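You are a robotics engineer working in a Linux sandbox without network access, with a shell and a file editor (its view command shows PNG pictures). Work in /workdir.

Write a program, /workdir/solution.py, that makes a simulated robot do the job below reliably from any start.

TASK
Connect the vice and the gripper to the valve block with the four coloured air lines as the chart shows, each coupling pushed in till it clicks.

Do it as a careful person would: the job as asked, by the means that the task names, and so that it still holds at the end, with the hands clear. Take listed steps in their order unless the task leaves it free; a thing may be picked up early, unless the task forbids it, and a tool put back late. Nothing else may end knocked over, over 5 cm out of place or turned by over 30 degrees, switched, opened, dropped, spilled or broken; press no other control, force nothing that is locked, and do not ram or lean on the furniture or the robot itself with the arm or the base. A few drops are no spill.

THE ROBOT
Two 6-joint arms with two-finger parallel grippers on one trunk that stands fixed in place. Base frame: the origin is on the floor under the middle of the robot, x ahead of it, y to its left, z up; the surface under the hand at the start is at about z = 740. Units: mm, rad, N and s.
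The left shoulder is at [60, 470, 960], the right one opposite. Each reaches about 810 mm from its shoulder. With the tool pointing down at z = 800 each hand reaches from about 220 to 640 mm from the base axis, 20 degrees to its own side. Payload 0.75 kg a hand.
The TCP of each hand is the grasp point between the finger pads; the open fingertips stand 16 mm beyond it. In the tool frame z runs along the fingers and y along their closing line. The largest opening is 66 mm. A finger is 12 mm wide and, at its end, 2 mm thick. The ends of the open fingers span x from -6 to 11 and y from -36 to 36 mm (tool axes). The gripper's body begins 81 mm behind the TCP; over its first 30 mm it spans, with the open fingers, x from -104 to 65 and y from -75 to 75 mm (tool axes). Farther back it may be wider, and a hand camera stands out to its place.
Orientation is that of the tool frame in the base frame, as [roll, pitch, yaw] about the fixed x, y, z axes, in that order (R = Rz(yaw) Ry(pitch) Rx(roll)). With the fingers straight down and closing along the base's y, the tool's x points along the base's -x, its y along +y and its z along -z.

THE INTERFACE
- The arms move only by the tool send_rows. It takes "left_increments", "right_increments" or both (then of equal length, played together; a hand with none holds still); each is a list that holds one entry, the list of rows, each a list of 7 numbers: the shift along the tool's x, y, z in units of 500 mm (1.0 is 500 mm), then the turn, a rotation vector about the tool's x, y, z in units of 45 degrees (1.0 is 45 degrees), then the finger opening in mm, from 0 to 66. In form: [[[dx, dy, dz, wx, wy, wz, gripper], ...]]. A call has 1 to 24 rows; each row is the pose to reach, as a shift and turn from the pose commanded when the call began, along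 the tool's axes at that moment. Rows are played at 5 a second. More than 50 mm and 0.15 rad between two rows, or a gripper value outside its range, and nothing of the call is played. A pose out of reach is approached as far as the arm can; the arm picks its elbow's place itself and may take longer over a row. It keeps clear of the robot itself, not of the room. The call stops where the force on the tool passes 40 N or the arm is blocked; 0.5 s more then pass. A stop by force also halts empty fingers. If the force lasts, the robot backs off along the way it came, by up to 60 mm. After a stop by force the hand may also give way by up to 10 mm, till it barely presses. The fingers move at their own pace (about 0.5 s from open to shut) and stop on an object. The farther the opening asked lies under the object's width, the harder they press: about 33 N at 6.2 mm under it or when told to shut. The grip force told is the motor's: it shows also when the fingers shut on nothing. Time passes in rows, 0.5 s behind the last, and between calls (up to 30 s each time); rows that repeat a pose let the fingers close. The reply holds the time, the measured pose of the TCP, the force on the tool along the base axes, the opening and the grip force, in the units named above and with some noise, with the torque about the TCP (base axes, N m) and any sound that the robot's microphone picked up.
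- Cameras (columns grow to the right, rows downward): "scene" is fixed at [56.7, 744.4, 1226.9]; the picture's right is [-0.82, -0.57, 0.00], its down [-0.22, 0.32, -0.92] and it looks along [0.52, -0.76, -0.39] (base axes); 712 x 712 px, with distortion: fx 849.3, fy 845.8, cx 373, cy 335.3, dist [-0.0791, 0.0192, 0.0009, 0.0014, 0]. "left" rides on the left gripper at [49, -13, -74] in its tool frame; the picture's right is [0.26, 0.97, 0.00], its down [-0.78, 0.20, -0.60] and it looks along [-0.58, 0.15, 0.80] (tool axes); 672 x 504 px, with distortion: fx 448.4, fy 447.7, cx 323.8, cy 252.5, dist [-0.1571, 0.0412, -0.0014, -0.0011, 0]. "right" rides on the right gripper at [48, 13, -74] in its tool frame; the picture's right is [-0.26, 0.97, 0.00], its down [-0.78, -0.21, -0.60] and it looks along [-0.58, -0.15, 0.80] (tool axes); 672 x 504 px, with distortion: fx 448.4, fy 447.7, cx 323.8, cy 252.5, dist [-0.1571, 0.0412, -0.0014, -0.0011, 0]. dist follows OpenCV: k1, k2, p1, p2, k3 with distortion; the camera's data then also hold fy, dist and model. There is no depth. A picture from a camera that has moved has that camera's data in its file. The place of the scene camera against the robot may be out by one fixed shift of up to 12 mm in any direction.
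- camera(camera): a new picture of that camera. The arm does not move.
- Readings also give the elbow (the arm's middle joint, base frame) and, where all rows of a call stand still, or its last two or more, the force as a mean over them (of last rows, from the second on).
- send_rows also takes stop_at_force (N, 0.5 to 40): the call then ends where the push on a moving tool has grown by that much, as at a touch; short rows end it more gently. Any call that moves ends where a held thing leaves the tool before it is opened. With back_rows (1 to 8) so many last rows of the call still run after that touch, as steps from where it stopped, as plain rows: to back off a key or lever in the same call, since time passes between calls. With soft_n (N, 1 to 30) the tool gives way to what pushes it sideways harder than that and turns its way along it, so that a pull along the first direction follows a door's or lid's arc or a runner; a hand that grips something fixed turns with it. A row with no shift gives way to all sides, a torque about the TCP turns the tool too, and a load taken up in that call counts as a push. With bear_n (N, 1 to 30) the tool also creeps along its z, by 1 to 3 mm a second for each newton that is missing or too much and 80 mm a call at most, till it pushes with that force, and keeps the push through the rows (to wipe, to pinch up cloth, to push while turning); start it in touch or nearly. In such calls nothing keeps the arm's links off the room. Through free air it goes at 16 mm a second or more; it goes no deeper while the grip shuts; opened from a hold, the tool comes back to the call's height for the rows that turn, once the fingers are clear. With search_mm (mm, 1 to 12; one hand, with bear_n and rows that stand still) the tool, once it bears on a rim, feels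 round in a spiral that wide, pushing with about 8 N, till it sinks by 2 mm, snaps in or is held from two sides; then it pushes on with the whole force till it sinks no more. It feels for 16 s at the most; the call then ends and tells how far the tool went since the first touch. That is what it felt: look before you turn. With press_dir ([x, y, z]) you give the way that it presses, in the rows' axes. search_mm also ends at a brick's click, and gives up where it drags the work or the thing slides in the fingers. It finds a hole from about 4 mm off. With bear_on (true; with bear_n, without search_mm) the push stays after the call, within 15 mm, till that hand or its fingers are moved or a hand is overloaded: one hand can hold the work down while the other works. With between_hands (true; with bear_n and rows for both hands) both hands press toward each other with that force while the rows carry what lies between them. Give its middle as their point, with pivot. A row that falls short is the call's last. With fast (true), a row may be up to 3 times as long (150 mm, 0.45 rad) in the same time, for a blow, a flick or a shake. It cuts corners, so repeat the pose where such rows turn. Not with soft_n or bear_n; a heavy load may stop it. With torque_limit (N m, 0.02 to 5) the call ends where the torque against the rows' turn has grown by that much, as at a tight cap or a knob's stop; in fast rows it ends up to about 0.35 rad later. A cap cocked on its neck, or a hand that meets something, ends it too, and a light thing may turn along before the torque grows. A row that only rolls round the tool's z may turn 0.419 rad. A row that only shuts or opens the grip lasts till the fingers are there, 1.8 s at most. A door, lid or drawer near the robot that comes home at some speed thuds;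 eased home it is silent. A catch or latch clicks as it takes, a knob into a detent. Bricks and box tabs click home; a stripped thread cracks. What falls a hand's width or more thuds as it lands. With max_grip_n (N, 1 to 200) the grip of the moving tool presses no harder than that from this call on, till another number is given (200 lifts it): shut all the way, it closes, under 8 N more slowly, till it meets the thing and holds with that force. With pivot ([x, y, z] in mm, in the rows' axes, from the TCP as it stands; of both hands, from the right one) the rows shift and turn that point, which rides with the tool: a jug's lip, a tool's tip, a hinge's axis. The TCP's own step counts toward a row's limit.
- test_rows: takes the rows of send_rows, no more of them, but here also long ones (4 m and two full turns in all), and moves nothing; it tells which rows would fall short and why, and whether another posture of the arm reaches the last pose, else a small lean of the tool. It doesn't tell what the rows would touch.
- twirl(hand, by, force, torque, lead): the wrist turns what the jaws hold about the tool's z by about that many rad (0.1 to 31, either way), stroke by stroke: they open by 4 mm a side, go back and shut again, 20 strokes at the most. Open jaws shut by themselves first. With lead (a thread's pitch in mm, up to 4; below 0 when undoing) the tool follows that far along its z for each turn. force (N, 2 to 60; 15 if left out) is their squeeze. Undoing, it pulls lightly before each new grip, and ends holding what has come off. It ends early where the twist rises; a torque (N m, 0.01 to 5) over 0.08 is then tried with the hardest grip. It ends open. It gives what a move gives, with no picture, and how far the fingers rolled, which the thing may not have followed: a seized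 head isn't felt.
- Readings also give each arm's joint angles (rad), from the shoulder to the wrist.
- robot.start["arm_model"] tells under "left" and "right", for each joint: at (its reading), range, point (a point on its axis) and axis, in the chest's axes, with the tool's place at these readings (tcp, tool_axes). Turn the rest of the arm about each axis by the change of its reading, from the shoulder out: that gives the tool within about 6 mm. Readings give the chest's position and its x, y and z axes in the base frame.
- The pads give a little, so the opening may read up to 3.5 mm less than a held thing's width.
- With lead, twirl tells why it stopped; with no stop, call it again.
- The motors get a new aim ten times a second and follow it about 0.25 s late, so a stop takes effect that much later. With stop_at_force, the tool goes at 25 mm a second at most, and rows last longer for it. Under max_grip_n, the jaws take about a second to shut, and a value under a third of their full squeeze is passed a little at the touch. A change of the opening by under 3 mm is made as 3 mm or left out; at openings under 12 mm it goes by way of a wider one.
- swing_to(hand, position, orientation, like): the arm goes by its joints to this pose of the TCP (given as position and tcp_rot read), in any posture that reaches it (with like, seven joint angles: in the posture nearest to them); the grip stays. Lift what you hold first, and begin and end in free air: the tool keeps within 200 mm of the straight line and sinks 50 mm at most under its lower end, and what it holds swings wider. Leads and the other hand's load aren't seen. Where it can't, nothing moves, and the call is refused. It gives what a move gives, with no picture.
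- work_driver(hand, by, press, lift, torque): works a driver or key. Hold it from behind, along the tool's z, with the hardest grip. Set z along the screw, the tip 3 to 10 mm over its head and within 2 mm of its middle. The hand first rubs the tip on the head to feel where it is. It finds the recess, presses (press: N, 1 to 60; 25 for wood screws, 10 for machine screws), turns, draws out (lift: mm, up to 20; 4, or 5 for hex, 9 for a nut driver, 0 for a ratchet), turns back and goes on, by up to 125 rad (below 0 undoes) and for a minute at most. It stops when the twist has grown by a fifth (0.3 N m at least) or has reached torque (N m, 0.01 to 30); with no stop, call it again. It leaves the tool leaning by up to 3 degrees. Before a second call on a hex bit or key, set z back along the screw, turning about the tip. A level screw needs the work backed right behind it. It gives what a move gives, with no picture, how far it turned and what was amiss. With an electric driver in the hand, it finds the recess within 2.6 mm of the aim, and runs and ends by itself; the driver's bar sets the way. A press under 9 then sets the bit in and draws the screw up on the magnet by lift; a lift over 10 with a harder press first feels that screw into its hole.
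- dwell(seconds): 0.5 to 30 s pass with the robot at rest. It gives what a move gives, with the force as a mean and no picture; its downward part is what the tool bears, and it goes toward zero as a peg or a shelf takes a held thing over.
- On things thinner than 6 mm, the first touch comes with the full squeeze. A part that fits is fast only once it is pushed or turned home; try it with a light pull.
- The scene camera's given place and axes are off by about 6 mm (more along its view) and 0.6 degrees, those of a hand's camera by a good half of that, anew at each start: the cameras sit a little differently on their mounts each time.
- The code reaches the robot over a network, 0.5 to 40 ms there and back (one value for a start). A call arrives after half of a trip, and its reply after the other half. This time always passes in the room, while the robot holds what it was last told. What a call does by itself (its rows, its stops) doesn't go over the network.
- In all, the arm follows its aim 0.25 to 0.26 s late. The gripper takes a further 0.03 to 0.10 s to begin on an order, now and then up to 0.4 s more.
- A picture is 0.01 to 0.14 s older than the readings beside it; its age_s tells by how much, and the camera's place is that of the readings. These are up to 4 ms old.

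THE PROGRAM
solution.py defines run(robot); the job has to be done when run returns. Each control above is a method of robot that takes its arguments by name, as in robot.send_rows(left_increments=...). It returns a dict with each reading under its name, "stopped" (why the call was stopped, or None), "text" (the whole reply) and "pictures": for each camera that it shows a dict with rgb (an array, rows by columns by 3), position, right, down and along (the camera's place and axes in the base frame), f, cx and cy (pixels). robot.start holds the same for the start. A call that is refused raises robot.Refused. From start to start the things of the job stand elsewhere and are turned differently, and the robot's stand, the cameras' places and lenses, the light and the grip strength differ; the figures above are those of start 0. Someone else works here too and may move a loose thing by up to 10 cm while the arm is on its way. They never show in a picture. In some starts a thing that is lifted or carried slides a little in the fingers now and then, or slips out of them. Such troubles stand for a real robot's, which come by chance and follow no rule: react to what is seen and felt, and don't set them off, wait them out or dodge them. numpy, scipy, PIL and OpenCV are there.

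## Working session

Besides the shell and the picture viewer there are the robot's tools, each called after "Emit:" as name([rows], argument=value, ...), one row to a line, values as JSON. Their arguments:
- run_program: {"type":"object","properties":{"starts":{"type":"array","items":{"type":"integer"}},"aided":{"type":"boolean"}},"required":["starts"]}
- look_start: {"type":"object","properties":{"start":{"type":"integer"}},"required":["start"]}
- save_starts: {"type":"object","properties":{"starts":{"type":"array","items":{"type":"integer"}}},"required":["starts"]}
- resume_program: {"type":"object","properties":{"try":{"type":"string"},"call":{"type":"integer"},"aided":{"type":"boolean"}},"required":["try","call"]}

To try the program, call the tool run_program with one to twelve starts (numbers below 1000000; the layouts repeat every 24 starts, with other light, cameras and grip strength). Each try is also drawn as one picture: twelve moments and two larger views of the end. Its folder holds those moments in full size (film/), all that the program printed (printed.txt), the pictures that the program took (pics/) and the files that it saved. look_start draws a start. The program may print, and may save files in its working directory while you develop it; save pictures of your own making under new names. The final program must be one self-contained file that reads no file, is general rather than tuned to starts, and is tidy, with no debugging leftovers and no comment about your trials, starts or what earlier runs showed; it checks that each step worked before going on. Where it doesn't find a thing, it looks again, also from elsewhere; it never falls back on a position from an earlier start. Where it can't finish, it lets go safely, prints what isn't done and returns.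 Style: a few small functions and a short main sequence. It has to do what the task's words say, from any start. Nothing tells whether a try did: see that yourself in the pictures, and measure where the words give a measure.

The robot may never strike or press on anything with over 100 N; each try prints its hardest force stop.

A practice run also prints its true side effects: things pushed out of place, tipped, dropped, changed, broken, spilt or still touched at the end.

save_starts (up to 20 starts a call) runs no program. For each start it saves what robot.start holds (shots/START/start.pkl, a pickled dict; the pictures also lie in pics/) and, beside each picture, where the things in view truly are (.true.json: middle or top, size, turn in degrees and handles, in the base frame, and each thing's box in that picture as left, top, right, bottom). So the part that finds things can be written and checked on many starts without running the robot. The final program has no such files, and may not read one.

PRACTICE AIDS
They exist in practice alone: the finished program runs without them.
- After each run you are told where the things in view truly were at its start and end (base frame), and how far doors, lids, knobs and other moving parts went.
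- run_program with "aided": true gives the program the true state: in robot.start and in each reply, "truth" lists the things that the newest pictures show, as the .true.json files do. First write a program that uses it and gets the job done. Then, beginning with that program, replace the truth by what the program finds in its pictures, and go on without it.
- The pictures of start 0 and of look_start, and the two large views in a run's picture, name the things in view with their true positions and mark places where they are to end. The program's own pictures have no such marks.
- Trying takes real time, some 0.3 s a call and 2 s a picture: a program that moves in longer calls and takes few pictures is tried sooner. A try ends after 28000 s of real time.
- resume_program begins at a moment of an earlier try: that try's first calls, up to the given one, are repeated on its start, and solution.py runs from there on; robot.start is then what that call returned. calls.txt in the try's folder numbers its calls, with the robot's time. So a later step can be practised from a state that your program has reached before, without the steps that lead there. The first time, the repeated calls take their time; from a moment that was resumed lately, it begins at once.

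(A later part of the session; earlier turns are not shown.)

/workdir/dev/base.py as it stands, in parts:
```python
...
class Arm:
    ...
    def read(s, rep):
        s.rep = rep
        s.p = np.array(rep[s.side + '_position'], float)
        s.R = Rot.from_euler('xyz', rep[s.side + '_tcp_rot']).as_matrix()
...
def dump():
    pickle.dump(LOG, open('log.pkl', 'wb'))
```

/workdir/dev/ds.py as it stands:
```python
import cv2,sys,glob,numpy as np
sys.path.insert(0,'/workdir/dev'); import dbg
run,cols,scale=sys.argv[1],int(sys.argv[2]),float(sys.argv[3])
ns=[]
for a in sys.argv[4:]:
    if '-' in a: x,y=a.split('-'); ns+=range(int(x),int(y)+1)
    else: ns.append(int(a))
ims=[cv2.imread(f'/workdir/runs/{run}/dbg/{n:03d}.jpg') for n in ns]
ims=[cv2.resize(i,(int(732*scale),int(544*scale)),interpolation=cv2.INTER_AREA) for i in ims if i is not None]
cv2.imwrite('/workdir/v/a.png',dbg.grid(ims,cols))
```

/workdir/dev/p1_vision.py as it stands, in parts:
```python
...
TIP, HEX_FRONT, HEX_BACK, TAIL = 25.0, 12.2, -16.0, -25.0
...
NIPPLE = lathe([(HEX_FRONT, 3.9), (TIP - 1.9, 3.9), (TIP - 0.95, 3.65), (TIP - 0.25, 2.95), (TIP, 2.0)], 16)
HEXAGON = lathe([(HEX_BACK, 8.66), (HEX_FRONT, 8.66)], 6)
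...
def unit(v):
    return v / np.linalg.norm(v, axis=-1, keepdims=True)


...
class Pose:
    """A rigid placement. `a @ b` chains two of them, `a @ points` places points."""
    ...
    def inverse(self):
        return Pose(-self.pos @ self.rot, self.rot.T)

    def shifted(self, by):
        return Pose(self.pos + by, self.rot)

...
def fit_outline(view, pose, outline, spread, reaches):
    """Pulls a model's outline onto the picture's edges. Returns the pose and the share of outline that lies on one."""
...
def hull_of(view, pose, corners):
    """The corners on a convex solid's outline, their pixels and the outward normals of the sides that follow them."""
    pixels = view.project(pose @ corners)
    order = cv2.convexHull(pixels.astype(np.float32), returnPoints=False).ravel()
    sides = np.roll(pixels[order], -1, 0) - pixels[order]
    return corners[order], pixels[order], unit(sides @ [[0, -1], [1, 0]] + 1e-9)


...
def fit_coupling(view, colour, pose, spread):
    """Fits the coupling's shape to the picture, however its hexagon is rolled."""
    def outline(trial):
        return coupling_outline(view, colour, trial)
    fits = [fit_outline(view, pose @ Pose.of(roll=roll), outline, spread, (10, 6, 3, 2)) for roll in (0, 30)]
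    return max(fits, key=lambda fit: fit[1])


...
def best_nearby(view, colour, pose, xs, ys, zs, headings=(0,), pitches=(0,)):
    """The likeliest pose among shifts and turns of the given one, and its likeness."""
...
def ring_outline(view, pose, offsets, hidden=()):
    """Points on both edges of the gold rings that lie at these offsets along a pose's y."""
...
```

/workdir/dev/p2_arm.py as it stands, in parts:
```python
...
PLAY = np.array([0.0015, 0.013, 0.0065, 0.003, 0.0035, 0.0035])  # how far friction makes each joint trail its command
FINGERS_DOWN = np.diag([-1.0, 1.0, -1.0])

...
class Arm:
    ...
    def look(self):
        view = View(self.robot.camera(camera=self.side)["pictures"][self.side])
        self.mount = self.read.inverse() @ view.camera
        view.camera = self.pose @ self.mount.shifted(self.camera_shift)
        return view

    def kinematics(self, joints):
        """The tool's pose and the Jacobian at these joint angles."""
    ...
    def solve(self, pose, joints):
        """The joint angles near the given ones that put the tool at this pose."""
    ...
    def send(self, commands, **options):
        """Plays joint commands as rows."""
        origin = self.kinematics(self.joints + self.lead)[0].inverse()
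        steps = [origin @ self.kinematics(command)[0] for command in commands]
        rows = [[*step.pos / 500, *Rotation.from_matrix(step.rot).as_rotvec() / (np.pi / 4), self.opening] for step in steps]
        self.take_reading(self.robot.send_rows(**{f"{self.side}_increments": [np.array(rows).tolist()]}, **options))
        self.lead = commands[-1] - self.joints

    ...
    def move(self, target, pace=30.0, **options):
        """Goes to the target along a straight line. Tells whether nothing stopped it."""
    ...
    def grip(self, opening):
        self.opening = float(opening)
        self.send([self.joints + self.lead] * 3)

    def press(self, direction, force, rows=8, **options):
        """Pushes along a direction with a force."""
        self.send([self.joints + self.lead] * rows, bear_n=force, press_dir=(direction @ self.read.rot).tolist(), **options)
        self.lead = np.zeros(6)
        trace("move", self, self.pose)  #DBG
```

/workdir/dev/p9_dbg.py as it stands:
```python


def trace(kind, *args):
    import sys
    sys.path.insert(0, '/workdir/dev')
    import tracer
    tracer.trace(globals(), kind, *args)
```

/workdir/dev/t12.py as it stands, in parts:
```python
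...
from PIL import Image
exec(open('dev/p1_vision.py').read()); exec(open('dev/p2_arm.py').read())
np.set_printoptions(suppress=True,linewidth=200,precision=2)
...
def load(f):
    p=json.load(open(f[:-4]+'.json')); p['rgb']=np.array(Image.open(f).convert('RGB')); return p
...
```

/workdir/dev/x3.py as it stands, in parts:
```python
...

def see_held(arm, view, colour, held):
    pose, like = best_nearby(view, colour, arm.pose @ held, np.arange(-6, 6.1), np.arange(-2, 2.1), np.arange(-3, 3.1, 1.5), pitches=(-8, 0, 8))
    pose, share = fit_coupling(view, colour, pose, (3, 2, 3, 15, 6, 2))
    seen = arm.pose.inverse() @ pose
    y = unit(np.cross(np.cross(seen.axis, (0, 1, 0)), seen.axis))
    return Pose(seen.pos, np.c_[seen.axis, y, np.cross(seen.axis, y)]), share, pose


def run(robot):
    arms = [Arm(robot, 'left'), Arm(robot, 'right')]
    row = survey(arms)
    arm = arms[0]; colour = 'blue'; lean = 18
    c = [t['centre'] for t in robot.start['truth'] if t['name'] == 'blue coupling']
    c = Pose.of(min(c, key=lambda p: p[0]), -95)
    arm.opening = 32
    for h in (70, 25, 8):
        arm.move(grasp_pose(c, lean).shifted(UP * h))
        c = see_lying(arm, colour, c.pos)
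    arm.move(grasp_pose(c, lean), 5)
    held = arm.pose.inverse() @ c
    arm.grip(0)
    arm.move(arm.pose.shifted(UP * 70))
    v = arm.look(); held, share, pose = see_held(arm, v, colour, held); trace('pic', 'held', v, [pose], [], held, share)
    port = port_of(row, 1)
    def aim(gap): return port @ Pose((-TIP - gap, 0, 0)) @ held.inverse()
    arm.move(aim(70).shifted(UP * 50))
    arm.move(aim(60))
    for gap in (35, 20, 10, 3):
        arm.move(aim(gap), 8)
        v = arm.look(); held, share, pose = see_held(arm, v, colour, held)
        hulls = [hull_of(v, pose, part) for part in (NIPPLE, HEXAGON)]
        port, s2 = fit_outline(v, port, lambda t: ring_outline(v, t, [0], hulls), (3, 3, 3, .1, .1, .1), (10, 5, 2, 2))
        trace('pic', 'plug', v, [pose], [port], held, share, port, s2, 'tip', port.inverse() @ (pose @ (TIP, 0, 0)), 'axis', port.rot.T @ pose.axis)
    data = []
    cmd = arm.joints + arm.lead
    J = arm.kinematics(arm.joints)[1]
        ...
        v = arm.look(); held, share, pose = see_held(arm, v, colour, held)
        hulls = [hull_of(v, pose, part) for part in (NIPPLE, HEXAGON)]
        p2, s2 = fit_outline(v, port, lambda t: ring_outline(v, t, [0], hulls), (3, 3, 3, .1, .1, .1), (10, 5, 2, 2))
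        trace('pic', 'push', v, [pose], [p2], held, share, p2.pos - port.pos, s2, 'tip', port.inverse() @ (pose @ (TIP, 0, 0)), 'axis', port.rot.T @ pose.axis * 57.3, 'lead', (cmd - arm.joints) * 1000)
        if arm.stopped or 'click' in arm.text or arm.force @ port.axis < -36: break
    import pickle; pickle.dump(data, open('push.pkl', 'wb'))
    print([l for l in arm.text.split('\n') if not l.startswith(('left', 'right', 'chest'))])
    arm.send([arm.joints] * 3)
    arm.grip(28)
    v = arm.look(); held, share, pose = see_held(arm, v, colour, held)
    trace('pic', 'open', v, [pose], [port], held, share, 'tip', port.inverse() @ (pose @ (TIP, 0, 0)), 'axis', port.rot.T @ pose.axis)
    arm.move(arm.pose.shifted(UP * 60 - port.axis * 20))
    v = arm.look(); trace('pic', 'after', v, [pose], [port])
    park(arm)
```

```bash
cd /workdir && for s in 0 1; do grep -E "^cal" runs/010_start$s/log.txt | tail -1;  grep -A200 "pic 1[5-7] lying" runs/010_start$s/log.txt | grep -vE "^cal" | sed -n '5,46p' | cut -c1-230 | sed 's/err \[0. 0. 0.\] 0.0//; s/hpr//g'; done; n=$(ls runs/010_start1/dbg | wc -l); python3 dev/ds.py 010_start1 4 0.6 22-37
```

```text
cal [[0.4, -0.3, -0.2, -1.9, 0.2, 1.7, -1.3, -1.2, -0.8], [0.5, -0.0, -0.2, -3.0, 0.5, 1.8, -1.0, -1.6, -0.5]] [547.    0.1 785. ] hpr[-0.  0.  0.] 9.64
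  pic 17 lying [419.1  97.9 746.4] [-101.6   -1.1   -0.8] 0.99
    mv l t=73.0 [420. 101. 758.] [-102.    0.   18.] err [ 2.1 -0.4  3.7] 0.6 F[-3.1  3.7 10.5] w31.5 
    mv l t=75.6 [423. 101. 831.] [-101.    1.   18.] err [-2.8  0.7 -6.8] 0.9 F[ 1.1 -1.1 -5.7] w15.4 
  pic 18 held [ 1.2  0.1 14.3] [ 179.4  -16.  -179.8] 0.92
    mv l t=80.7 [449. 177. 849.] [-1.  0. 16.] err [-1.3 -1.4  0.1] 0.4 F[-4.4  4.5 -1.2] w15.4 
    mv l t=81.8 [459. 177. 799.] [-1.  0. 16.] err [2.1 1.2 2.7] 0.6 F[-6.3  4.9  2.1] w15.4 
    mv l t=83.1 [484. 177. 799.] [-1.  0. 16.] err [-0.9 -1.1 -1.6] 0.2 F[-7.5  5.6  0.9] w15.4 
  pic 19 plug [ 2.2  1.6 13.7] [-179.6  -13.9  179.9] 0.89 [546.8 178.3 784.5] [-0.  0. -0.] 0.98 tip [-36.7  -1.2   0.1] axis [ 1. -0.  0.]
    mv l t=84.6 [501. 177. 798.] [ 0.  0. 14.] err [-0.8  0.  -0.5] 0.4 F[-8.1  6.   1.8] w15.4 
  pic 20 plug [ 1.6  0.1 10.1] [-175.9   -4.7  179.7] 0.57 [546.8 178.7 784.2] [-0.  0. -0.] 0.9 tip [-21.4  -3.7   7.4] axis [ 1.  -0.1  0.2]
    mv l t=86.0 [512. 179. 794.] [4. 0. 5.] err [-0.1 -0.7 -0.7] 0.4 F[-9.9  6.4  1.3] w15.4 
  pic 21 plug [ 2.5  1.6 13.6] [-179.6  -14.   179.9] 0.9 [546.7 179.2 783.5] [-0.  0. -0.] 0.83 tip [-11.1   1.8  -7.6] axis [ 1.   0.1 -0.2]
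    mv l t=87.5 [518. 178. 797.] [ 0.  0. 14.] err [ 1.   1.8 -0.4] 0.3 F[10.3 -7.1 -4. ] w15.4 
  pic 22 plug [ 2.4  1.8 13.2] [-179.7  -13.9  179.9] 0.9 [547.1 179.  784. ] [-0.  0. -0.] 0.72 tip [-2.5  2.3 -0.6] axis [ 1.  0. -0.]
    mv l t=88.7 [519. 179. 797.] [ 1. -0. 14.]  F[-1.1  0.3 -4. ] w15.4 
  pic 23 push [ 2.3  1.8 13.2] [-179.7  -14.   179.9] 0.88 [-0.  -0.   0.1] 0.7 tip [-2.3  2.3 -0.2] axis [57.3  0.3 -0. ] lead [-2.2 -4.4 -9.5  0.6  4.8 -3.3]
    mv l t=90.0 [522. 178. 802.] [ 1. -0. 14.]  F[-6.7  4.  -1.9] w15.4 
  pic 24 push [ 2.4  0.9 12.6] [-177.9  -11.4  179.6] 0.69 [ 0.   0.1 -0.2] 0.59 tip [ 0.9 -0.9  6.3] axis [57.2 -1.4  3. ] lead [-4.6  3.7 -8.6  2.1  2.1 -5.5]
    mv l t=91.2 [522. 177. 803.] [ 1. -0. 14.]  F[-11.9   7.1  -0.2] w15.4 
  pic 25 push [ 2.3  1.8 13.2] [-179.5  -14.   179.9] 0.84 [0.2 0.2 0. ] 0.7 tip [ 1.1 -0.4  6.2] axis [57.3  0.1  0.1] lead [ -8.2  11.3 -16.2  -2.5  -0.   -6.2]
    mv l t=92.5 [522. 175. 804.] [ 1. -0. 14.]  F[-16.8   8.6   1.7] w15.4 
  pic 26 push [ 2.3  1.5 13.2] [-179.4  -14.   179.8] 0.86 [ 0.3  0.  -0.1] 1.0 tip [ 1.1 -2.2  6.4] axis [57.3  0.2 -0.2] lead [-13.5  13.8 -18.8  -3.9  -5.3 -12.5]
    mv l t=93.7 [523. 173. 803.] [ 0. -0. 14.]  F[-19.2  10.2   2.1] w15.4 
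  pic 27 push [ 2.3  1.7 13.3] [-179.8  -14.1  180. ] 0.87 [-1.  -0.4  0.9] 1.0 tip [ 1.2 -4.3  5.5] axis [57.3  0.3 -0.6] lead [-19.8  13.1 -19.1  -5.5  -9.8 -13. ]
    mv l t=95.0 [523. 171. 802.] [ 0. -0. 13.]  F[-20.6  10.1   3.9] w15.4 
  pic 28 push [ 2.5  1.9 13.3] [-179.6  -14.1  179.9] 0.87 [-0.5 -0.3  0.4] 0.89 tip [ 1.  -5.8  4.6] axis [57.3 -0.1 -0.8] lead [-24.5  15.2 -25.7  -7.1  -7.7 -13.3]
    mv l t=96.2 [523. 169. 801.] [ 0. -0. 13.]  F[-23.5  10.1   1.9] w15.4 
  pic 29 push [ 2.4  1.5 13.8] [-179.8  -13.6  180. ] 0.88 [ 0.1 -0.3 -0.3] 0.69 tip [ 1.3 -8.7  3.1] axis [57.3 -0.1 -0.6] lead [-30.9  12.7 -24.1  -9.4 -12.9 -13.4]
    mv l t=97.5 [523. 168. 801.] [ 0. -0. 13.]  F[-25.4  10.9   2.8] w15.4 
  pic 30 push [ 2.6  1.7 13.3] [-180.   -13.4  180. ] 0.9 [ 0.1 -0.1 -0.1] 0.6 tip [ 1.3 -9.2  3. ] axis [57.3  0.1 -0.7] lead [-34.3  14.4 -29.  -12.  -14.  -15.7]
    mv l t=98.7 [524. 167. 799.] [-0.  0. 12.]  F[-27.5  11.6   4.1] w15.4 
  pic 31 push [ 2.7  1.7 13. ] [ 179.9  -10.5 -180. ] 0.91 [ 0.5 -0.2 -0.4] 0.5 tip [  1.5 -10.3   2.5] axis [57.3  0.1  2. ] lead [-38.6  12.2 -30.7 -12.1 -16.1 -17.5]
    mv l t=100.0 [524. 166. 798.] [-0.  0. 12.]  F[-29.1  13.2   2. ] w15.4 
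  pic 32 push [ 3.2  1.7 12.9] [ 179.8   -8.3 -180. ] 0.89 [ 0.6  0.1 -0.5] 0.52 tip [  1.4 -11.4   1.9] axis [57.2  0.   3.7] lead [-42.1  10.  -30.6 -14.7 -21.  -17.9]
    mv l t=101.2 [525. 165. 796.] [-0.  0. 12.]  F[-29.8  11.6   2. ] w15.4 
  pic 33 push [ 4.3  1.6 12.3] [ 179.7   -5.7 -180. ] 0.92 [-0.2 -0.1  0.1] 0.46 tip [  1.1 -12.8   1.4] axis [57.  -0.1  6.1] lead [-45.4   7.3 -31.9 -17.1 -20.2 -16.4]
    mv l t=102.4 [525. 164. 795.] [-1.  0. 12.]  F[-31.   13.4   1.7] w15.4 
  pic 34 push [ 4.6  1.7 12.7] [ 179.9   -4.9 -180. ] 0.89 [-0.6 -0.   0.2] 0.44 tip [  1.1 -13.4   0.8] axis [56.9 -0.4  6.7] lead [-49.    9.5 -37.4 -17.3 -21.5 -17.5]
    mv l t=103.6 [527. 163. 795.] [-1.  0. 12.]  F[-30.   12.4   2.2] w15.2 
  pic 35 push [ 5.9  1.6 12.4] [ 179.8   -4.3 -180. ] 0.84 [-0.4 -0.2  0.4] 0.39 tip [  1.3 -14.8   0.5] axis [56.8 -0.5  7.2] lead [-52.3   9.1 -38.4 -17.3 -21.1 -18.2]
    mv l t=104.9 [530. 160. 796.] [-1.  0. 12.]  F[-31.5  11.8   3. ] w13.3 
  pic 36 push [ 9.5  1.7 12.3] [-179.4   -5.7  179.9] 0.92 [ 0.2 -0.1 -0.8] 0.2 tip [  0.9 -17.6   0.8] axis [57.  -1.6  6.1] lead [-55.1   9.6 -34.7 -19.6 -18.9 -13.6]
cal [[-0.4, -0.1, -0.2, 0.3, 1.1, -1.1, -1.6, 0.6, 2.8], [-0.2, 0.0, -0.2, -0.1, 1.1, -1.1, 3.4, -0.3, -0.1]] [544.5   0.5 785. ] hpr[0.1 0.  0. ] 12.65
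  pic 17 lying [401.  145.7 747.7] [-107.5   -0.9    0.1] 0.93
    mv l t=87.4 [402. 149. 759.] [-107.    0.   18.] err [ 1.7 -0.2  1.5] 0.3 F[-3.4  4.   4. ] w32.3 
    mv l t=90.1 [403. 148. 830.] [-108.    0.   18.] err [-0.2 -0.6 -2.3] 0.1 F[-0.2  0.1 -5.5] w15.3 
  pic 18 held [ 0.6  0.1 12.3] [ 179.8  -16.5 -179.9] 0.89
    mv l t=95.4 [446. 177. 847.] [-0.  0. 17.] err [-0.4  1.3  0.4] 0.2 F[-6.1  6.5  0.8] w15.3 
    mv l t=96.5 [456. 177. 797.] [-0.  0. 17.] err [ 0.1 -0.9  1.2] 0.3 F[-6.2  5.2  1.1] w15.3 
    mv l t=98.0 [481. 177. 797.] [-0.  0. 17.] err [-1.  -1.4 -0.3] 0.4 F[-6.4  5.7  1. ] w15.3 
  pic 19 plug [-1.1 -0.5 12.9] [-179.6  -15.9  179.9] 0.93 [543.7 176.4 785.4] [0.1 0.  0. ] 1.0 tip [-33.7  -1.1  -0.7] axis [ 1. -0.  0.]
    mv l t=99.3 [494. 177. 797.] [ 0.  0. 16.] err [-1.1  0.1 -0.2] 0.5 F[-7.4  5.9  1.1] w15.3 
  pic 20 plug [-1.3 -1.   9.4] [-179.1  -10.1  179.9] 0.62 [544.1 176.5 785.7] [0.1 0.  0. ] 1.0 tip [-22.3  -0.8   5.7] axis [ 1.  -0.   0.1]
    mv l t=100.6 [506. 177. 795.] [ 1.  0. 10.] err [ 0.   0.8 -0. ] 0.1 F[-8.3  6.2  1.5] w15.3 
  pic 21 plug [-1.1 -0.8  9.2] [-178.9  -10.9  179.8] 0.58 [544.1 176.9 785.6] [0.1 0.  0. ] 0.89 tip [-10.3   0.4  -0.2] axis [ 1. -0. -0.]
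    mv l t=101.6 [513. 178. 794.] [ 1.  0. 11.] err [-0.1  0.2  0.4] 0.2 F[-8.3  6.   1.8] w15.3 
  pic 22 plug [-1.  -0.7 12.3] [-179.6  -16.1  179.9] 0.88 [544.2 177.  785.6] [0.1 0.  0. ] 0.88 tip [-2.8  0.7 -4.9] axis [ 1.   0.  -0.1]
    mv l t=102.9 [517. 176. 796.] [ 1. -0. 11.]  F[-8.   5.5  1.3] w15.3 
  pic 23 push [-1.  -1.  12.3] [-178.8  -16.7  179.7] 0.61 [-0.1 -0.2  0.1] 1.0 tip [ 0.7 -1.4 -4.2] axis [57.   0.2 -5.4] lead [-3.9 14.1 -7.  -0.4  2.2 -4.2]
    mv l t=104.2 [518. 176. 795.] [ 1.  0. 11.]  F[-10.8   7.5   2.2] w15.3 
  pic 24 push [-1.6 -2.6  8. ] [-175.5   -6.3  179.5] 0.5 [-0.3 -0.3  0.2] 1.0 tip [ 2.1 -4.6  4.4] axis [57.  -3.1  4.7] lead [-5.2 14.4 -7.6 -1.7 -2.  -4.9]
    mv l t=105.5 [518. 174. 793.] [ 1.  0. 11.]  F[-13.2   7.7   2. ] w15.3 
  pic 25 push [-0.8 -1.9  5.9] [-176.8   -4.6  179.7] 0.51 [-0.6 -0.3  0.2] 1.0 tip [ 0.8 -5.6  4.1] axis [57.  -2.1  6. ] lead [-11.1   9.8  -7.9  -4.2  -4.4  -3.8]
    mv l t=106.7 [518. 173. 792.] [ 1.  0. 10.]  F[-16.4   7.8   2.5] w15.3 
  pic 26 push [-0.7 -1.8  5.9] [-177.3   -6.2  179.7] 0.54 [-0.8 -0.2  0.5] 1.0 tip [ 0.7 -6.3  2.2] axis [57.1 -1.7  4.1] lead [-15.4  10.4 -12.3  -5.1  -6.2  -8. ]
    mv l t=108.0 [518. 171. 790.] [ 1.  0. 10.]  F[-17.7   8.5   3. ] w15.3 
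  pic 27 push [-0.7 -0.9  9.5] [-178.8  -11.5  179.8] 0.6 [ 0.1  0.  -0.5] 0.94 tip [ 1.3 -6.9 -5.2] axis [57.3 -0.1 -1.7] lead [-21.1   6.4  -8.   -8.8 -15.8  -9.5]
    mv l t=109.3 [518. 170. 789.] [ 1.  0. 10.]  F[-20.9   9.6   2.8] w15.3 
  pic 28 push [-0.8 -0.4 11.8] [-179.8  -16.6  179.9] 0.86 [ 0.4 -0.1 -0.2] 0.87 tip [  1.8  -7.4 -10.8] axis [56.9  0.7 -7. ] lead [-25.8   8.1 -14.7 -10.2 -13.4 -10.9]
    mv l t=110.5 [519. 168. 788.] [1. 1. 9.]  F[-22.5  10.7   3.8] w15.3 
  pic 29 push [-0.9 -0.3 12.4] [-179.7  -16.   179.9] 0.89 [ 0.4 -0.1 -0.2] 0.81 tip [  2.3  -9.1 -12.4] axis [56.9  0.4 -6.7] lead [-31.4   5.3 -13.2 -10.  -18.6 -11.9]
    mv l t=111.8 [519. 167. 788.] [0. 1. 9.]  F[-24.8  10.7   4.1] w15.3 
  pic 30 push [-0.6 -1.   8.1] [-179.6  -12.2  179.9] 0.53 [ 0.4  0.  -0.4] 0.72 tip [  1.5 -10.5  -7.2] axis [57.2  0.1 -3.2] lead [-34.3   7.9 -19.  -13.3 -20.8 -10.4]
    mv l t=113.0 [520. 166. 785.] [0. 1. 9.]  F[-26.   11.8   4.1] w15.3 
  pic 31 push [-0.4 -1.2  6. ] [-179.6   -5.2  180. ] 0.53 [ 0.2  0.  -0.1] 0.63 tip [  1.6 -11.7  -4.5] axis [57.2 -0.1  3.3] lead [-37.2   3.8 -18.5 -15.8 -24.2 -12.3]
    mv l t=114.3 [520. 166. 785.] [0. 1. 8.]  F[-28.8  12.6   3.5] w15.3 
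  pic 32 push [ 0.1 -0.4 11.5] [ 179.7  -10.3 -180. ] 0.98 [-0.3  0.1  0.2] 0.64 tip [  2.2 -11.2 -13. ] axis [57.3  0.7 -1.9] lead [-41.3   5.7 -24.3 -15.1 -24.3 -16.4]
    mv l t=115.6 [521. 165. 783.] [0. 1. 8.]  F[-29.5  13.2   3.1] w15.3 
  pic 33 push [ 1.2 -0.5 11. ] [ 179.9   -6.1 -180. ] 0.97 [-0.7  0.   0.3] 0.59 tip [  2.  -12.2 -13.1] axis [57.3  0.3  1.9] lead [-44.6   0.  -19.9 -16.1 -31.3 -17.3]
    mv l t=116.8 [524. 163. 782.] [-0.  1.  8.]  F[-26.5  11.3   0.7] w13.4 
  pic 34 push [ 4.9 -0.5 10.5] [-179.9   -3.3  180. ] 0.96 [-1.  -0.1  0.6] 0.43 tip [  1.8 -14.2 -12.2] axis [57.1 -0.4  4.9] lead [-45.6  -2.7 -15.7 -17.9 -27.3  -9.5]
    mv l t=118.1 [525. 163. 782.] [-0.  1.  8.]  F[-30.6  13.    2.6] w13.4 
  pic 35 push [ 4.8 -0.4 10.4] [ 180.    -3.2 -180. ] 0.98 [-1.1 -0.2  0.9] 0.38 tip [  1.9 -14.8 -12.2] axis [57.1 -0.3  4.8] lead [-49.7   0.8 -22.8 -17.9 -27.2 -14.1]
    mv l t=119.4 [525. 161. 782.] [-0.  1.  8.]  F[-34.2  14.    3.7] w13.4 
  pic 36 push [ 4.6 -0.3 10.6] [ 179.8   -3.2 -180. ] 0.99 [-1.2 -0.3  0.9] 0.34 tip [  2.2 -15.6 -12.9] axis [57.1 -0.2  4.3] lead [-53.8   0.7 -22.7 -19.5 -34.9 -15.5]
```

View /workdir/v/a.png

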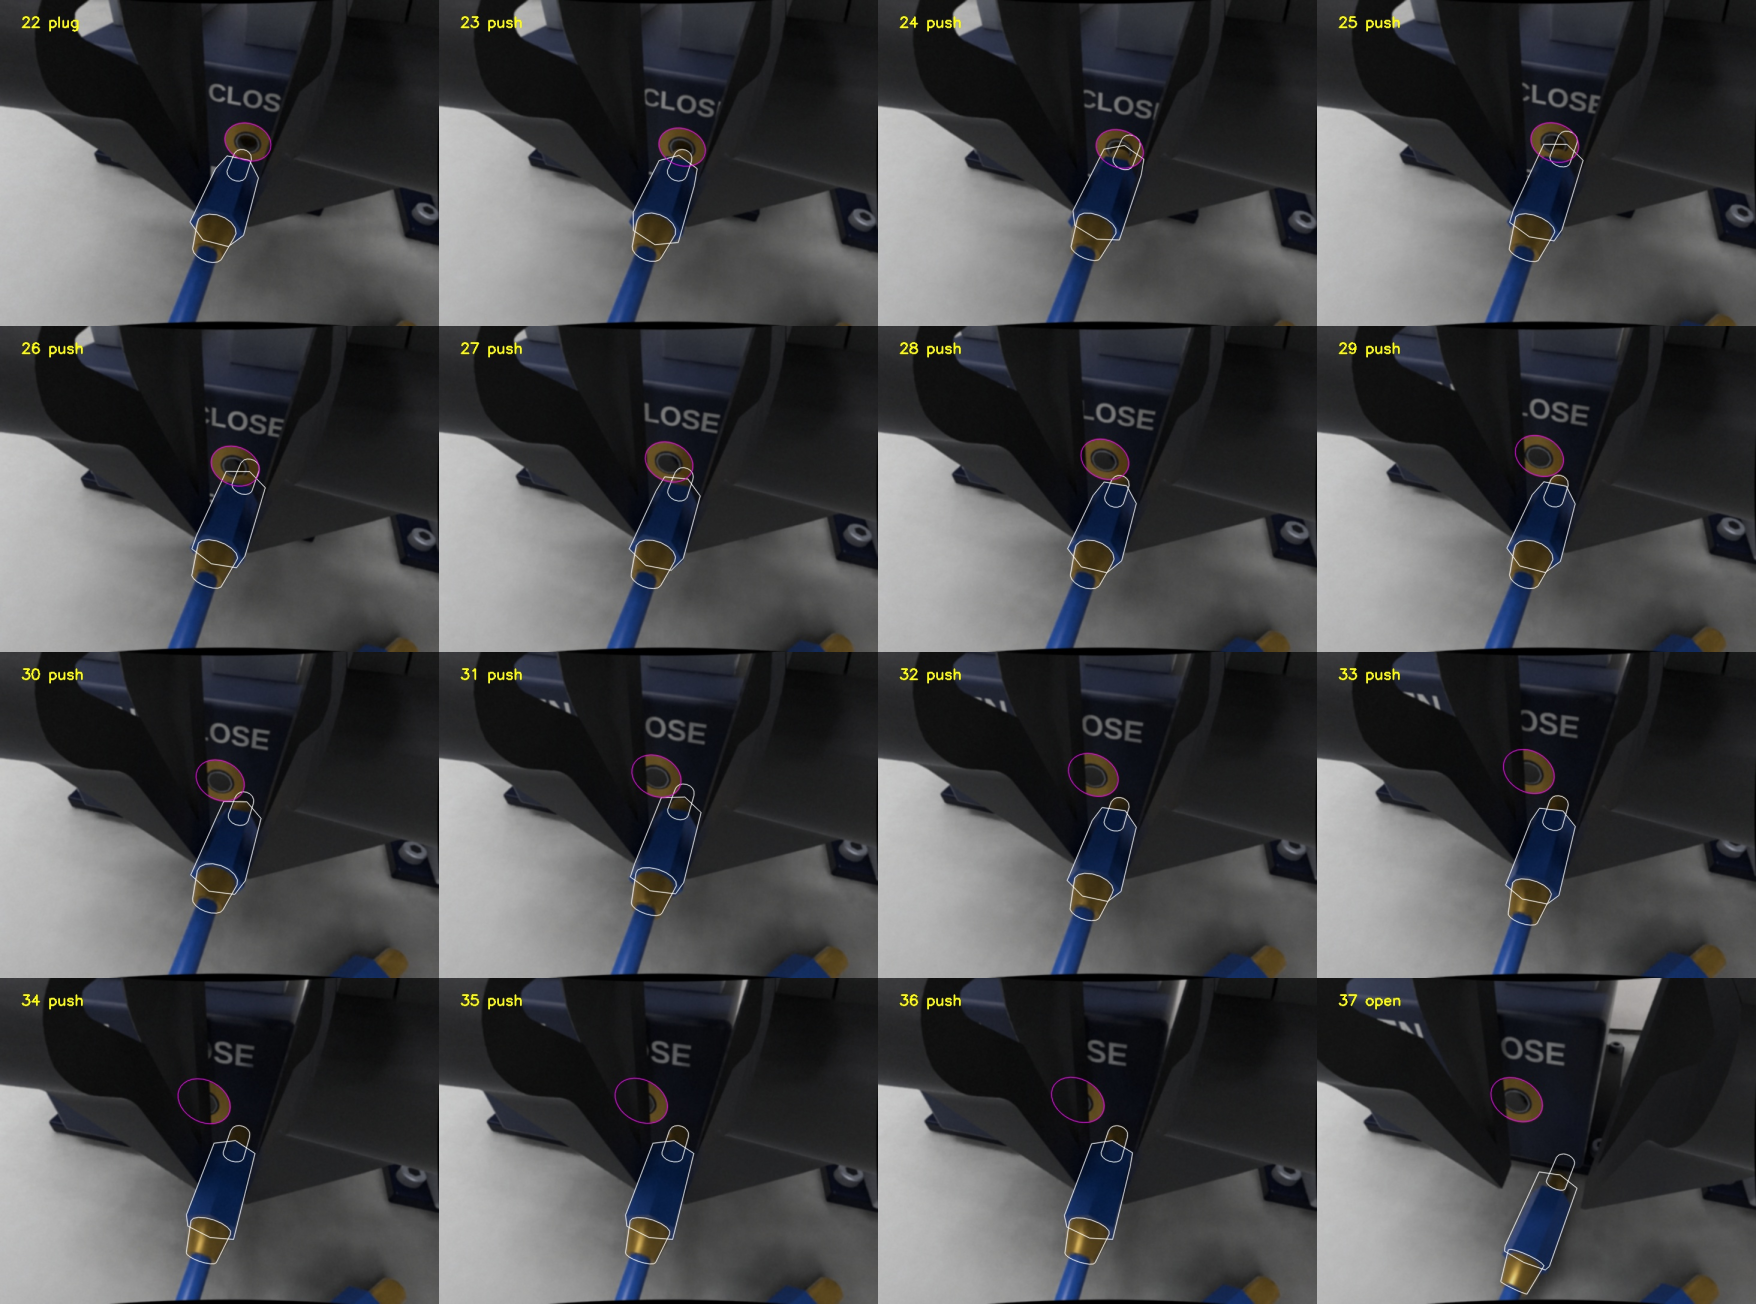

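```bash
cd /workdir && cat > dev/t14.py <<'E'
import pickle,numpy as np
np.set_printoptions(suppress=True,linewidth=200,precision=2)
for s in (0,1):
    d=pickle.load(open(f'runs/010_start{s}/push.pkl','rb'))
    L=np.array([c-q for c,q,F,T,J in d]); tau=np.array([J[:3].T@F/1000+J[3:].T@T for c,q,F,T,J in d])
    for j in range(6):
        k=np.polyfit(L[:,j],-tau[:,j],1); print(s,j,'Kp,off',k,'res',np.std(-tau[:,j]-np.polyval(k,L[:,j])).round(2),'range',np.ptp(tau[:,j]).round(2))
    print(tau[[0,4,8,-1]])
E
python3 dev/t14.py
```

```text
0 0 Kp,off [74.88  0.18] res 0.26 range 4.04
0 1 Kp,off [25.06 -3.14] res 1.01 range 3.32
0 2 Kp,off [278.57  -0.21] res 0.73 range 9.04
0 3 Kp,off [73.14 -0.21] res 0.07 range 1.51
0 4 Kp,off [206.37  -1.97] res 0.33 range 6.1
0 5 Kp,off [6.41 0.04] res 0.02 range 0.12
[[ 0.2   2.27  1.48  0.12  0.27 -0.01]
 [ 0.97  2.1   6.48  0.56  3.89  0.04]
 [ 2.94  2.45  8.47  1.2   5.4   0.04]
 [ 4.19  3.81  9.82  1.64  6.23  0.04]]
1 0 Kp,off [78.37  0.31] res 0.23 range 4.31
1 1 Kp,off [254.05  -4.15] res 0.48 range 4.14
1 2 Kp,off [381.87  -1.34] res 0.94 range 8.04
1 3 Kp,off [77.76 -0.06] res 0.1 range 1.61
1 4 Kp,off [140.01  -2.09] res 0.31 range 5.37
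1 5 Kp,off [5.3  0.03] res 0.03 range 0.12
[[-0.17  0.68  2.72  0.14  1.64  0.07]
 [ 1.46  1.57  5.57  0.68  3.58  0.02]
 [ 2.54  2.62  8.13  1.09  5.32  0.03]
 [ 4.14  4.45 10.76  1.72  7.01  0.04]]
```

```bash
cd /workdir && python3 - <<'E'
s=open('dev/p2_arm.py').read()
a=s.index("    def press(")
s=s[:a]+'''    def strain(self, point, force):
        """How far the joints' commands must lead them for the tool to push on a point with this force."""
        tool, jacobian = self.kinematics(self.joints + self.bias)
        return jacobian.T @ np.r_[force, np.cross(point - tool.pos, force)] / 1000 / STIFFNESS
'''
s=s.replace("FINGERS_DOWN = ","STIFFNESS = np.array([77.0, 260.0, 280.0, 75.0, 160.0, 8.0])  # N m per rad\nFINGERS_DOWN = ",1)
open('dev/p2_arm.py','w').write(s)
s=open('dev/x3.py').read()
a=s.index("def see_held"); b=s.index("def run(")
s=s[:a]+'''def see_held(arm, view, colour, held, search=True):
    pose = arm.pose @ held
    if search:
        pose, like = best_nearby(view, colour, pose, np.arange(-6, 6.1), np.arange(-2, 2.1), np.arange(-3, 3.1, 1.5), pitches=(-8, 0, 8))
    pose, share = fit_coupling(view, colour, pose, (3, 2, 3, 15, 6, 2))
    seen = arm.pose.inverse() @ pose
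    y = unit(np.cross(np.cross(seen.axis, (0, 1, 0)), seen.axis))
    return Pose(seen.pos, np.c_[seen.axis, y, np.cross(seen.axis, y)]), share, pose


'''+s[b:]
a=s.index("    for gap in (35"); b=s.index("    arm.grip(28)")
s=s[:a]+'''    def tip(): return port.inverse() @ (arm.pose @ held @ (TIP, 0, 0))
    def show(name):
        v = arm.look(); h, share, pose = see_held(arm, v, colour, held, False)
        trace('pic', name, v, [pose], [port], h, share, 'tip', port.inverse() @ (pose @ (TIP, 0, 0)), 'axis', port.rot.T @ pose.axis * 57.3)
    for gap in (35, 22, 12):
        arm.move(aim(gap), 8)
        v = arm.look()
        if gap > 30: held, share, pose = see_held(arm, v, colour, held, False)
        hulls = [hull_of(v, arm.pose @ held, part) for part in (NIPPLE, HEXAGON)]
        port, s2 = fit_outline(v, port, lambda t: ring_outline(v, t, [0], hulls), (3, 3, 3, .1, .1, .1), (10, 5, 2, 2))
        trace('pic', 'plug', v, [arm.pose @ held], [port], held, share, port, s2, 'tip', tip())
    for k in range(9):
        x = tip()[0]
        arm.move(aim(-x - (5 if x < -8 else 3)), 8)
        trace('tip', tip())
        if tip()[0] > 6 or 'click' in arm.text: break
    show('entered')
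    base = arm.joints + arm.lead; q0 = arm.joints
    unit_strain = arm.strain(arm.pose @ held.pos, port.axis)
    data = []
    for force in (3, 6, 9, 12, 15, 18, 21, 24, 27):
        cmd = base + (arm.joints - q0) + unit_strain * force
        arm.send([cmd] * 4)
        data.append((cmd, arm.joints, arm.force, arm.torque, arm.kinematics(arm.joints)[1]))
        trace('move', arm, arm.pose); trace('tip', force, tip())
        if arm.stopped or 'click' in arm.text: break
    show('pushed')
    import pickle; pickle.dump(data, open('push.pkl', 'wb'))
    print([l for l in arm.text.split('\\n') if not l.startswith(('left', 'right', 'chest'))])
    arm.send([arm.joints] * 3); trace('move', arm, arm.pose)
'''+s[b:]
s=s.replace('''    v = arm.look(); held, share, pose = see_held(arm, v, colour, held)
    trace('pic', 'open', v, [pose], [port], held, share, 'tip', port.inverse() @ (pose @ (TIP, 0, 0)), 'axis', port.rot.T @ pose.axis)
''',"    show('open')\n").replace("'after', v, [pose], [port])","'after', v, [], [port])")
open('dev/x3.py','w').write(s)
E
cat dev/p1_vision.py dev/p2_arm.py dev/p3_survey.py dev/x3.py dev/p9_dbg.py > solution.py
```

```text
(no output)
```

Emit:
run_program(starts=[0,1], aided=true)

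```text
start 0: the program crashed; ended at 103 s after 73 calls; force stops 1, the hardest at 40 N; side effects: al blue line a is still touched; picture: runs/011_start0/film.png
truly, at the start (base frame, mm): blue air line middle [469.0, 235.0, 744.0]; blue coupling middle [417.0, 100.0, 747.0], turned 53.0 degrees; blue coupling middle [465.0, 90.0, 747.0], turned 92.0 degrees; yellow air line middle [363.0, -189.0, 744.0]; yellow coupling middle [312.0, -61.0, 747.0], turned 19.0 degrees; yellow coupling middle [356.0, -39.0, 747.0], turned 98.0 degrees; red air line middle [424.0, -206.0, 746.0]; red coupling middle [467.0, -72.0, 747.0], turned 161.0 degrees; red coupling middle [489.0, -79.0, 747.0], turned 154.0 degrees; green air line middle [409.0, 307.0, 744.0]; green coupling middle [325.0, 190.0, 747.0], turned 82.0 degrees; green coupling middle [368.0, 169.0, 747.0], turned 51.0 degrees
truly, at the end (base frame, mm): blue air line middle [395.0, 206.0, 756.0]; blue coupling middle [533.0, 176.0, 782.0], turned -86.0 degrees; blue coupling middle [474.0, 97.0, 747.0], turned -11.0 degrees; yellow air line middle [363.0, -189.0, 744.0]; yellow coupling middle [312.0, -61.0, 747.0], turned 19.0 degrees; yellow coupling middle [356.0, -39.0, 747.0], turned 98.0 degrees; red air line middle [424.0, -206.0, 746.0]; red coupling middle [467.0, -72.0, 747.0], turned 161.0 degrees; red coupling middle [489.0, -79.0, 747.0], turned 154.0 degrees; green air line middle [409.0, 307.0, 744.0]; green coupling middle [325.0, 190.0, 747.0], turned 12.0 degrees; green coupling middle [368.0, 169.0, 747.0], turned 32.0 degrees; air line chart middle [824.0, 77.0, 873.0], turned -96.0 degrees
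['t: 103.1', 'stops so far: 1, the hardest at 40 N', 'stopped in row 3 (left hand): the force on the tool passed its limit at 40 N (the readings are from after the stop); the commanded pose is now the measured one']
Traceback (most recent call last):
  File "solution.py", line 636, in run
    arm.send([arm.joints] * 3); trace('move', arm, arm.pose)
    ~~~~~~~~^^^^^^^^^^^^^^^^^^
  File "solution.py", line 460, in send
    self.take_reading(self.robot.send_rows(**{f"{self.side}_increments": [np.array(rows).tolist()]}, **options))
                      ~~~~~~~~~~~~~~~~~~~~^^^^^^^^^^^^^^^^^^^^^^^^^^^^^^^^^^^^^^^^^^^^^^^^^^^^^^^^^^^^^^^^^^^^^
Refused: row 1 steps farther than a row can; nothing moved

start 1: the program crashed; ended at 107 s after 75 calls; force stops 0; side effects: al blue line a is still touched; picture: runs/011_start1/film.png
truly, at the start (base frame, mm): blue air line middle [466.0, 274.0, 744.0]; blue coupling middle [399.0, 146.0, 747.0], turned 46.0 degrees; blue coupling middle [445.0, 131.0, 747.0], turned 85.0 degrees; yellow air line middle [291.0, -245.0, 744.0]; yellow coupling middle [306.0, -101.0, 747.0], turned -10.0 degrees; yellow coupling middle [352.0, -114.0, 747.0], turned 11.0 degrees; red air line middle [499.0, -247.0, 744.0]; red coupling middle [449.0, -113.0, 747.0], turned 107.0 degrees; red coupling middle [496.0, -104.0, 747.0], turned 104.0 degrees; green air line middle [271.0, 114.0, 742.0]; green coupling middle [326.0, -19.0, 747.0], turned -136.0 degrees; green coupling middle [367.0, 7.0, 747.0], turned -155.0 degrees
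truly, at the end (base frame, mm): blue air line middle [386.0, 198.0, 755.0]; blue coupling middle [527.0, 177.0, 784.0], turned -83.0 degrees; blue coupling middle [493.0, 117.0, 747.0], turned -154.0 degrees; yellow air line middle [291.0, -245.0, 744.0]; yellow coupling middle [306.0, -101.0, 747.0], turned -10.0 degrees; yellow coupling middle [352.0, -114.0, 747.0], turned 11.0 degrees; red air line middle [499.0, -247.0, 744.0]; red coupling middle [449.0, -113.0, 747.0], turned 107.0 degrees; red coupling middle [496.0, -104.0, 747.0], turned 104.0 degrees; green air line middle [271.0, 114.0, 742.0]; green coupling middle [326.0, -19.0, 747.0], turned -136.0 degrees; green coupling middle [367.0, 7.0, 747.0], turned -155.0 degrees; air line chart middle [820.0, 44.0, 873.0], turned -82.0 degrees
['t: 107.0']
Traceback (most recent call last):
  File "solution.py", line 636, in run
    arm.send([arm.joints] * 3); trace('move', arm, arm.pose)
    ~~~~~~~~^^^^^^^^^^^^^^^^^^
  File "solution.py", line 460, in send
    self.take_reading(self.robot.send_rows(**{f"{self.side}_increments": [np.array(rows).tolist()]}, **options))
                      ~~~~~~~~~~~~~~~~~~~~^^^^^^^^^^^^^^^^^^^^^^^^^^^^^^^^^^^^^^^^^^^^^^^^^^^^^^^^^^^^^^^^^^^^^
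Refused: row 1 steps farther than a row can; nothing moved
```

```bash
cd /workdir && for s in 0 1; do grep -A200 "pic 21 " runs/011_start$s/log.txt | cut -c1-200 | sed 's/err \[0. 0. 0.\] 0.0//; s/hpr//g; s/mv l t=[0-9.]* \[[^]]*\] \[[^]]*\]//' | awk '/^tip/{printf "%s\n",$0;next}{printf "%s ",$0; if ($1=="pic") printf "\n"}'; echo; done; python3 dev/ds.py 011_start1 3 0.6 20-25
```

```text
  pic 21 plug [ 2.2  1.5 13.9] [-179.9  -15.7  180. ] 0.89 [546.5 178.4 784.4] [ 0.  0. -0.] 0.91 tip [-12.3  -0.7  -0.3] 
     err [0.5 0.2 0.9] 0.3 F[-8.8  5.8  1.1] w15.4  tip [-6.8  0.3  0.9]
     err [-1.2  0.8 -0.6] 0.4 F[-7.6  5.9  0.8] w15.4  tip [-5.   0.7 -0.6]
     err [ 0.9 -0.7  0.8] 0.4 F[-8.   6.5  1.3] w15.4  tip [-1.1 -0.5  0.8]
     err [-0.4 -0.  -0.1] 0.2 F[-8.1  5.5  1.5] w15.4  tip [ 1.6 -0.1 -0.1]
     err [-1.3  0.4 -0.8] 0.2 F[-10.    6.5   1.6] w15.4  tip [ 3.2  0.3 -0.8]
     err [-1.3  0.3 -0.9] 0.6 F[-12.8   7.9   2.2] w15.4  tip [ 4.8  0.4 -1.2]
     err [-1.6  0.1 -1. ] 0.6 F[-18.2  11.4   4.7] w15.4  tip [ 6.2  0.2 -1.2]
  pic 22 entered [ 2.4  1.6 14.3] [-179.9  -16.2  180. ] 0.82 tip [ 6.   0.3 -1.8] axis [57.3  0.1 -1. ] 
      F[-15.2   7.9   1.9] w15.4  tip 3 [ 8.5  0.5 -1.1]
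      F[-17.6   7.5   3.4] w15.4  tip 6 [ 9.5  0.2 -0.8]
      F[-20.    6.2   4.9] w15.4  tip 9 [10.6  0.2 -1.3]
      F[-28.8  11.4   4.6] w15.4  tip 12 [11.3  0.2 -1.7]
      F[-26.3   9.3   1. ] w15.4  heard: snap tip 15 [15.2  0.3 -1.7]
      F[-28.9   7.8   1.7] w15.4  tip 18 [16.4  0.4 -1.7]
      F[-32.6   6.8   3.3] w15.4  tip 21 [18.1  0.3 -1.3]
      F[-33.9   5.2   5.6] w15.4  tip 24 [18.4  0.3 -1.4]
      F[ 0.2 -0.7  4.5] w15.4 stopped in row 3 (left hand): the force on the tool passed its limit at 40 N (the readings are from after the tip 27 [18.   0.3 -1.3]
  pic 23 pushed [ 5.5  1.6 13.6] [-179.7  -15.4  179.9] 0.81 tip [14.7  0.4 -1.8] axis [57.3 -0.5  0.9] 

  pic 21 plug [-2.  -0.8 12.9] [-178.8  -15.9  179.7] 0.93 [544.  176.6 785.1] [ 0.1  0.  -0. ] 0.94 tip [-13.2  -0.4  -1.6] 
     err [0.8 0.7 0.8] 0.6 F[-5.8  3.6  1.7] w15.3  tip [-7.4  0.7  0.8]
     err [-1.2 -1.3  0.5] 0.4 F[-7.3  5.5  2.3] w15.3  tip [-5.6 -1.3  0.5]
     err [0.3 1.3 0.3] 0.4 F[-8.1  5.9  1.3] w15.3  tip [-2.3  1.1  0.4]
     err [0.4 0.4 0.6] 0.5 F[-7.9  6.3  1.4] w15.3  tip [1.  0.7 0.5]
     err [-1.5 -2.3 -1.1] 0.3 F[-8.8  5.4  2.8] w15.3  tip [ 2.5 -2.4 -1.1]
     err [-2.7 -2.7 -1.6] 0.6 F[-9.6  4.8  1.7] w15.3  tip [ 2.7 -3.  -1.8]
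     err [-3.1 -2.  -0.5] 0.5 F[ 1.4 -4.6 -5.3] w15.3  tip [ 2.5 -2.  -0.7]
     err [-2.8 -2.2 -0.9] 0.4 F[ 1.1 -5.9 -2.2] w15.3  tip [ 2.6 -2.2 -1.1]
     err [-2.9 -2.5 -1.7] 0.4 F[-0.4 -5.7 -0.7] w15.3  tip [ 2.6 -2.8 -1.8]
  pic 22 entered [-2.  -0.6 12.8] [-179.4  -15.9  179.8] 0.93 tip [ 2.6 -2.3 -1.8] axis [57.3  0.2 -0.2] 
      F[-4.5 -3.6 -3.3] w15.3  tip 3 [ 2.6 -2.8 -1.7]
      F[-8.  -2.6 -5.3] w15.3  tip 6 [ 2.6 -2.7 -1.7]
      F[-8.9 -5.6 -4.1] w15.3  tip 9 [ 2.8 -2.8 -1.5]
      F[-15.8  -0.9  -5.8] w15.3  tip 12 [ 2.9 -2.6 -1.5]
      F[-14.6  -3.8  -4.7] w15.3  tip 15 [ 3.7 -2.7 -1.1]
      F[-20.5  -2.   -4.1] w15.3  tip 18 [ 4.5 -2.5 -0.7]
      F[-11.7  -5.8 -11. ] w13.5  tip 21 [14.9  0.4  4.1]
      F[-25.6  -2.2  -9.3] w13.4  tip 24 [15.8  0.2  4.7]
      F[-21.4  -4.7  -9.6] w13.4  tip 27 [18.2 -0.1  5.9]
  pic 23 pushed [ 5.3 -1.2 13.9] [-176.6  -15.6  179.1] 0.29 tip [11.5 -1.1  2.8] axis [56.9 -6.3  2.3] 
[ WARN:0@0.014] global loadsave.cpp:275 findDecoder imread_('/workdir/runs/011_start1/dbg/024.jpg'): can't open/read file: check file path/integrity
[ WARN:0@0.014] global loadsave.cpp:275 findDecoder imread_('/workdir/runs/011_start1/dbg/025.jpg'): can't open/read file: check file path/integrity
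```

View /workdir/v/a.png

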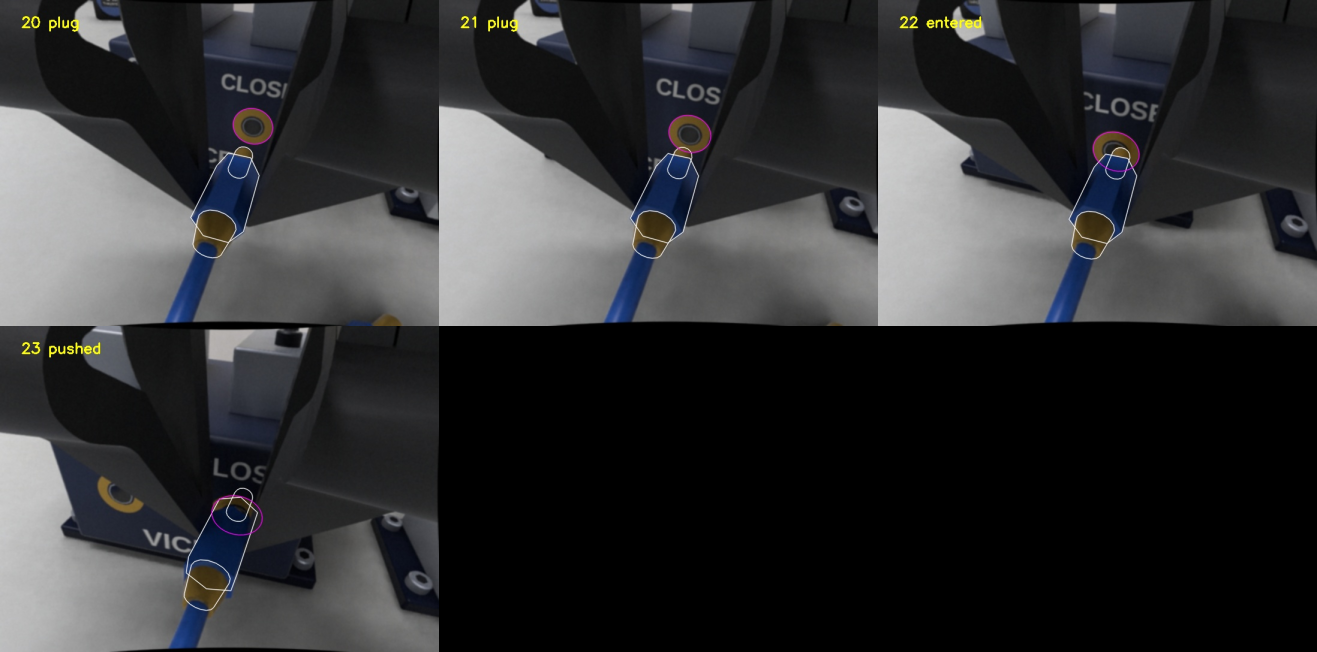

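```bash
cd /workdir && python3 - <<'E'
s=open('dev/x3.py').read()
a=s.index("    for k in range(9):"); b=s.index("    arm.grip(28)")
t=s[:a]+'''    data = []
    def rec(tag): data.append((tag, tip(), arm.force, arm.joints, arm.lead))
    def dq(v): return np.linalg.solve(arm.kinematics(arm.joints)[1], np.r_[port.rot @ v, 0, 0, 0])
    # hold calls
    for k in range(5): arm.send([arm.joints + arm.lead] * 2); rec('hold')
    for mode, n in (('step', 1), ('ramp', 6), ('step', 1), ('ramp', 6)):
        arm.move(aim(45)); arm.move(aim(36)); rec('start')
        cmd = arm.joints + arm.lead
        for k in range(8):
            d = dq((3, 0, 0)); arm.send([cmd + d * (i + 1) / n for i in range(n)] + [cmd + d]); cmd = cmd + d; rec(mode)
        arm.lead = np.clip(arm.lead, -PLAY, PLAY)
    for off in ((0, 0), (2, 0), (-2, 0), (0, 2), (0, -2), (1, 1), (-1, -1), (3, 0), (0, 3), (0, -3)):
        o = port.rot @ (0, *off)
        arm.move(aim(16).shifted(o)); arm.move(aim(9).shifted(o)); arm.move(aim(4).shifted(o)); arm.move(aim(1).shifted(o)); rec('o%d,%d' % off)
        cmd = arm.joints + arm.lead
        for k in range(4):
            d = dq((1.5, 0, 0)) + (arm.strain(arm.pose @ held.pos, port.axis) * 1.5 if k else 0); arm.send([cmd + d * (i + 1) / 3 for i in range(3)] + [cmd + d]); cmd = cmd + d; rec('in')
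        arm.send([arm.joints] * 2); arm.lead = np.zeros(6)
        arm.move(arm.pose.shifted(-port.axis * 12), 4); rec('out')
    show('end')
    import pickle; pickle.dump(data, open('push.pkl', 'wb'))
'''
open('dev/x4.py','w').write(t)
E
cat dev/p1_vision.py dev/p2_arm.py dev/p3_survey.py dev/x4.py dev/p9_dbg.py > solution.py
cat > dev/t15.py <<'E'
import pickle,sys,numpy as np
for run in sys.argv[1:]:
    d=pickle.load(open(f'runs/{run}/push.pkl','rb')); line=''
    for tag,t,F,q,l in d:
        if tag=='start' or (tag[0]=='o' and tag!='out'): print(line); line=tag+' '
        line+='(%.1f %.1f %.1f'%tuple(t)+(' F%.0f) '%F[0] if tag=='in' else ') ')
    print(line)
E
```

```text
(no output)
```

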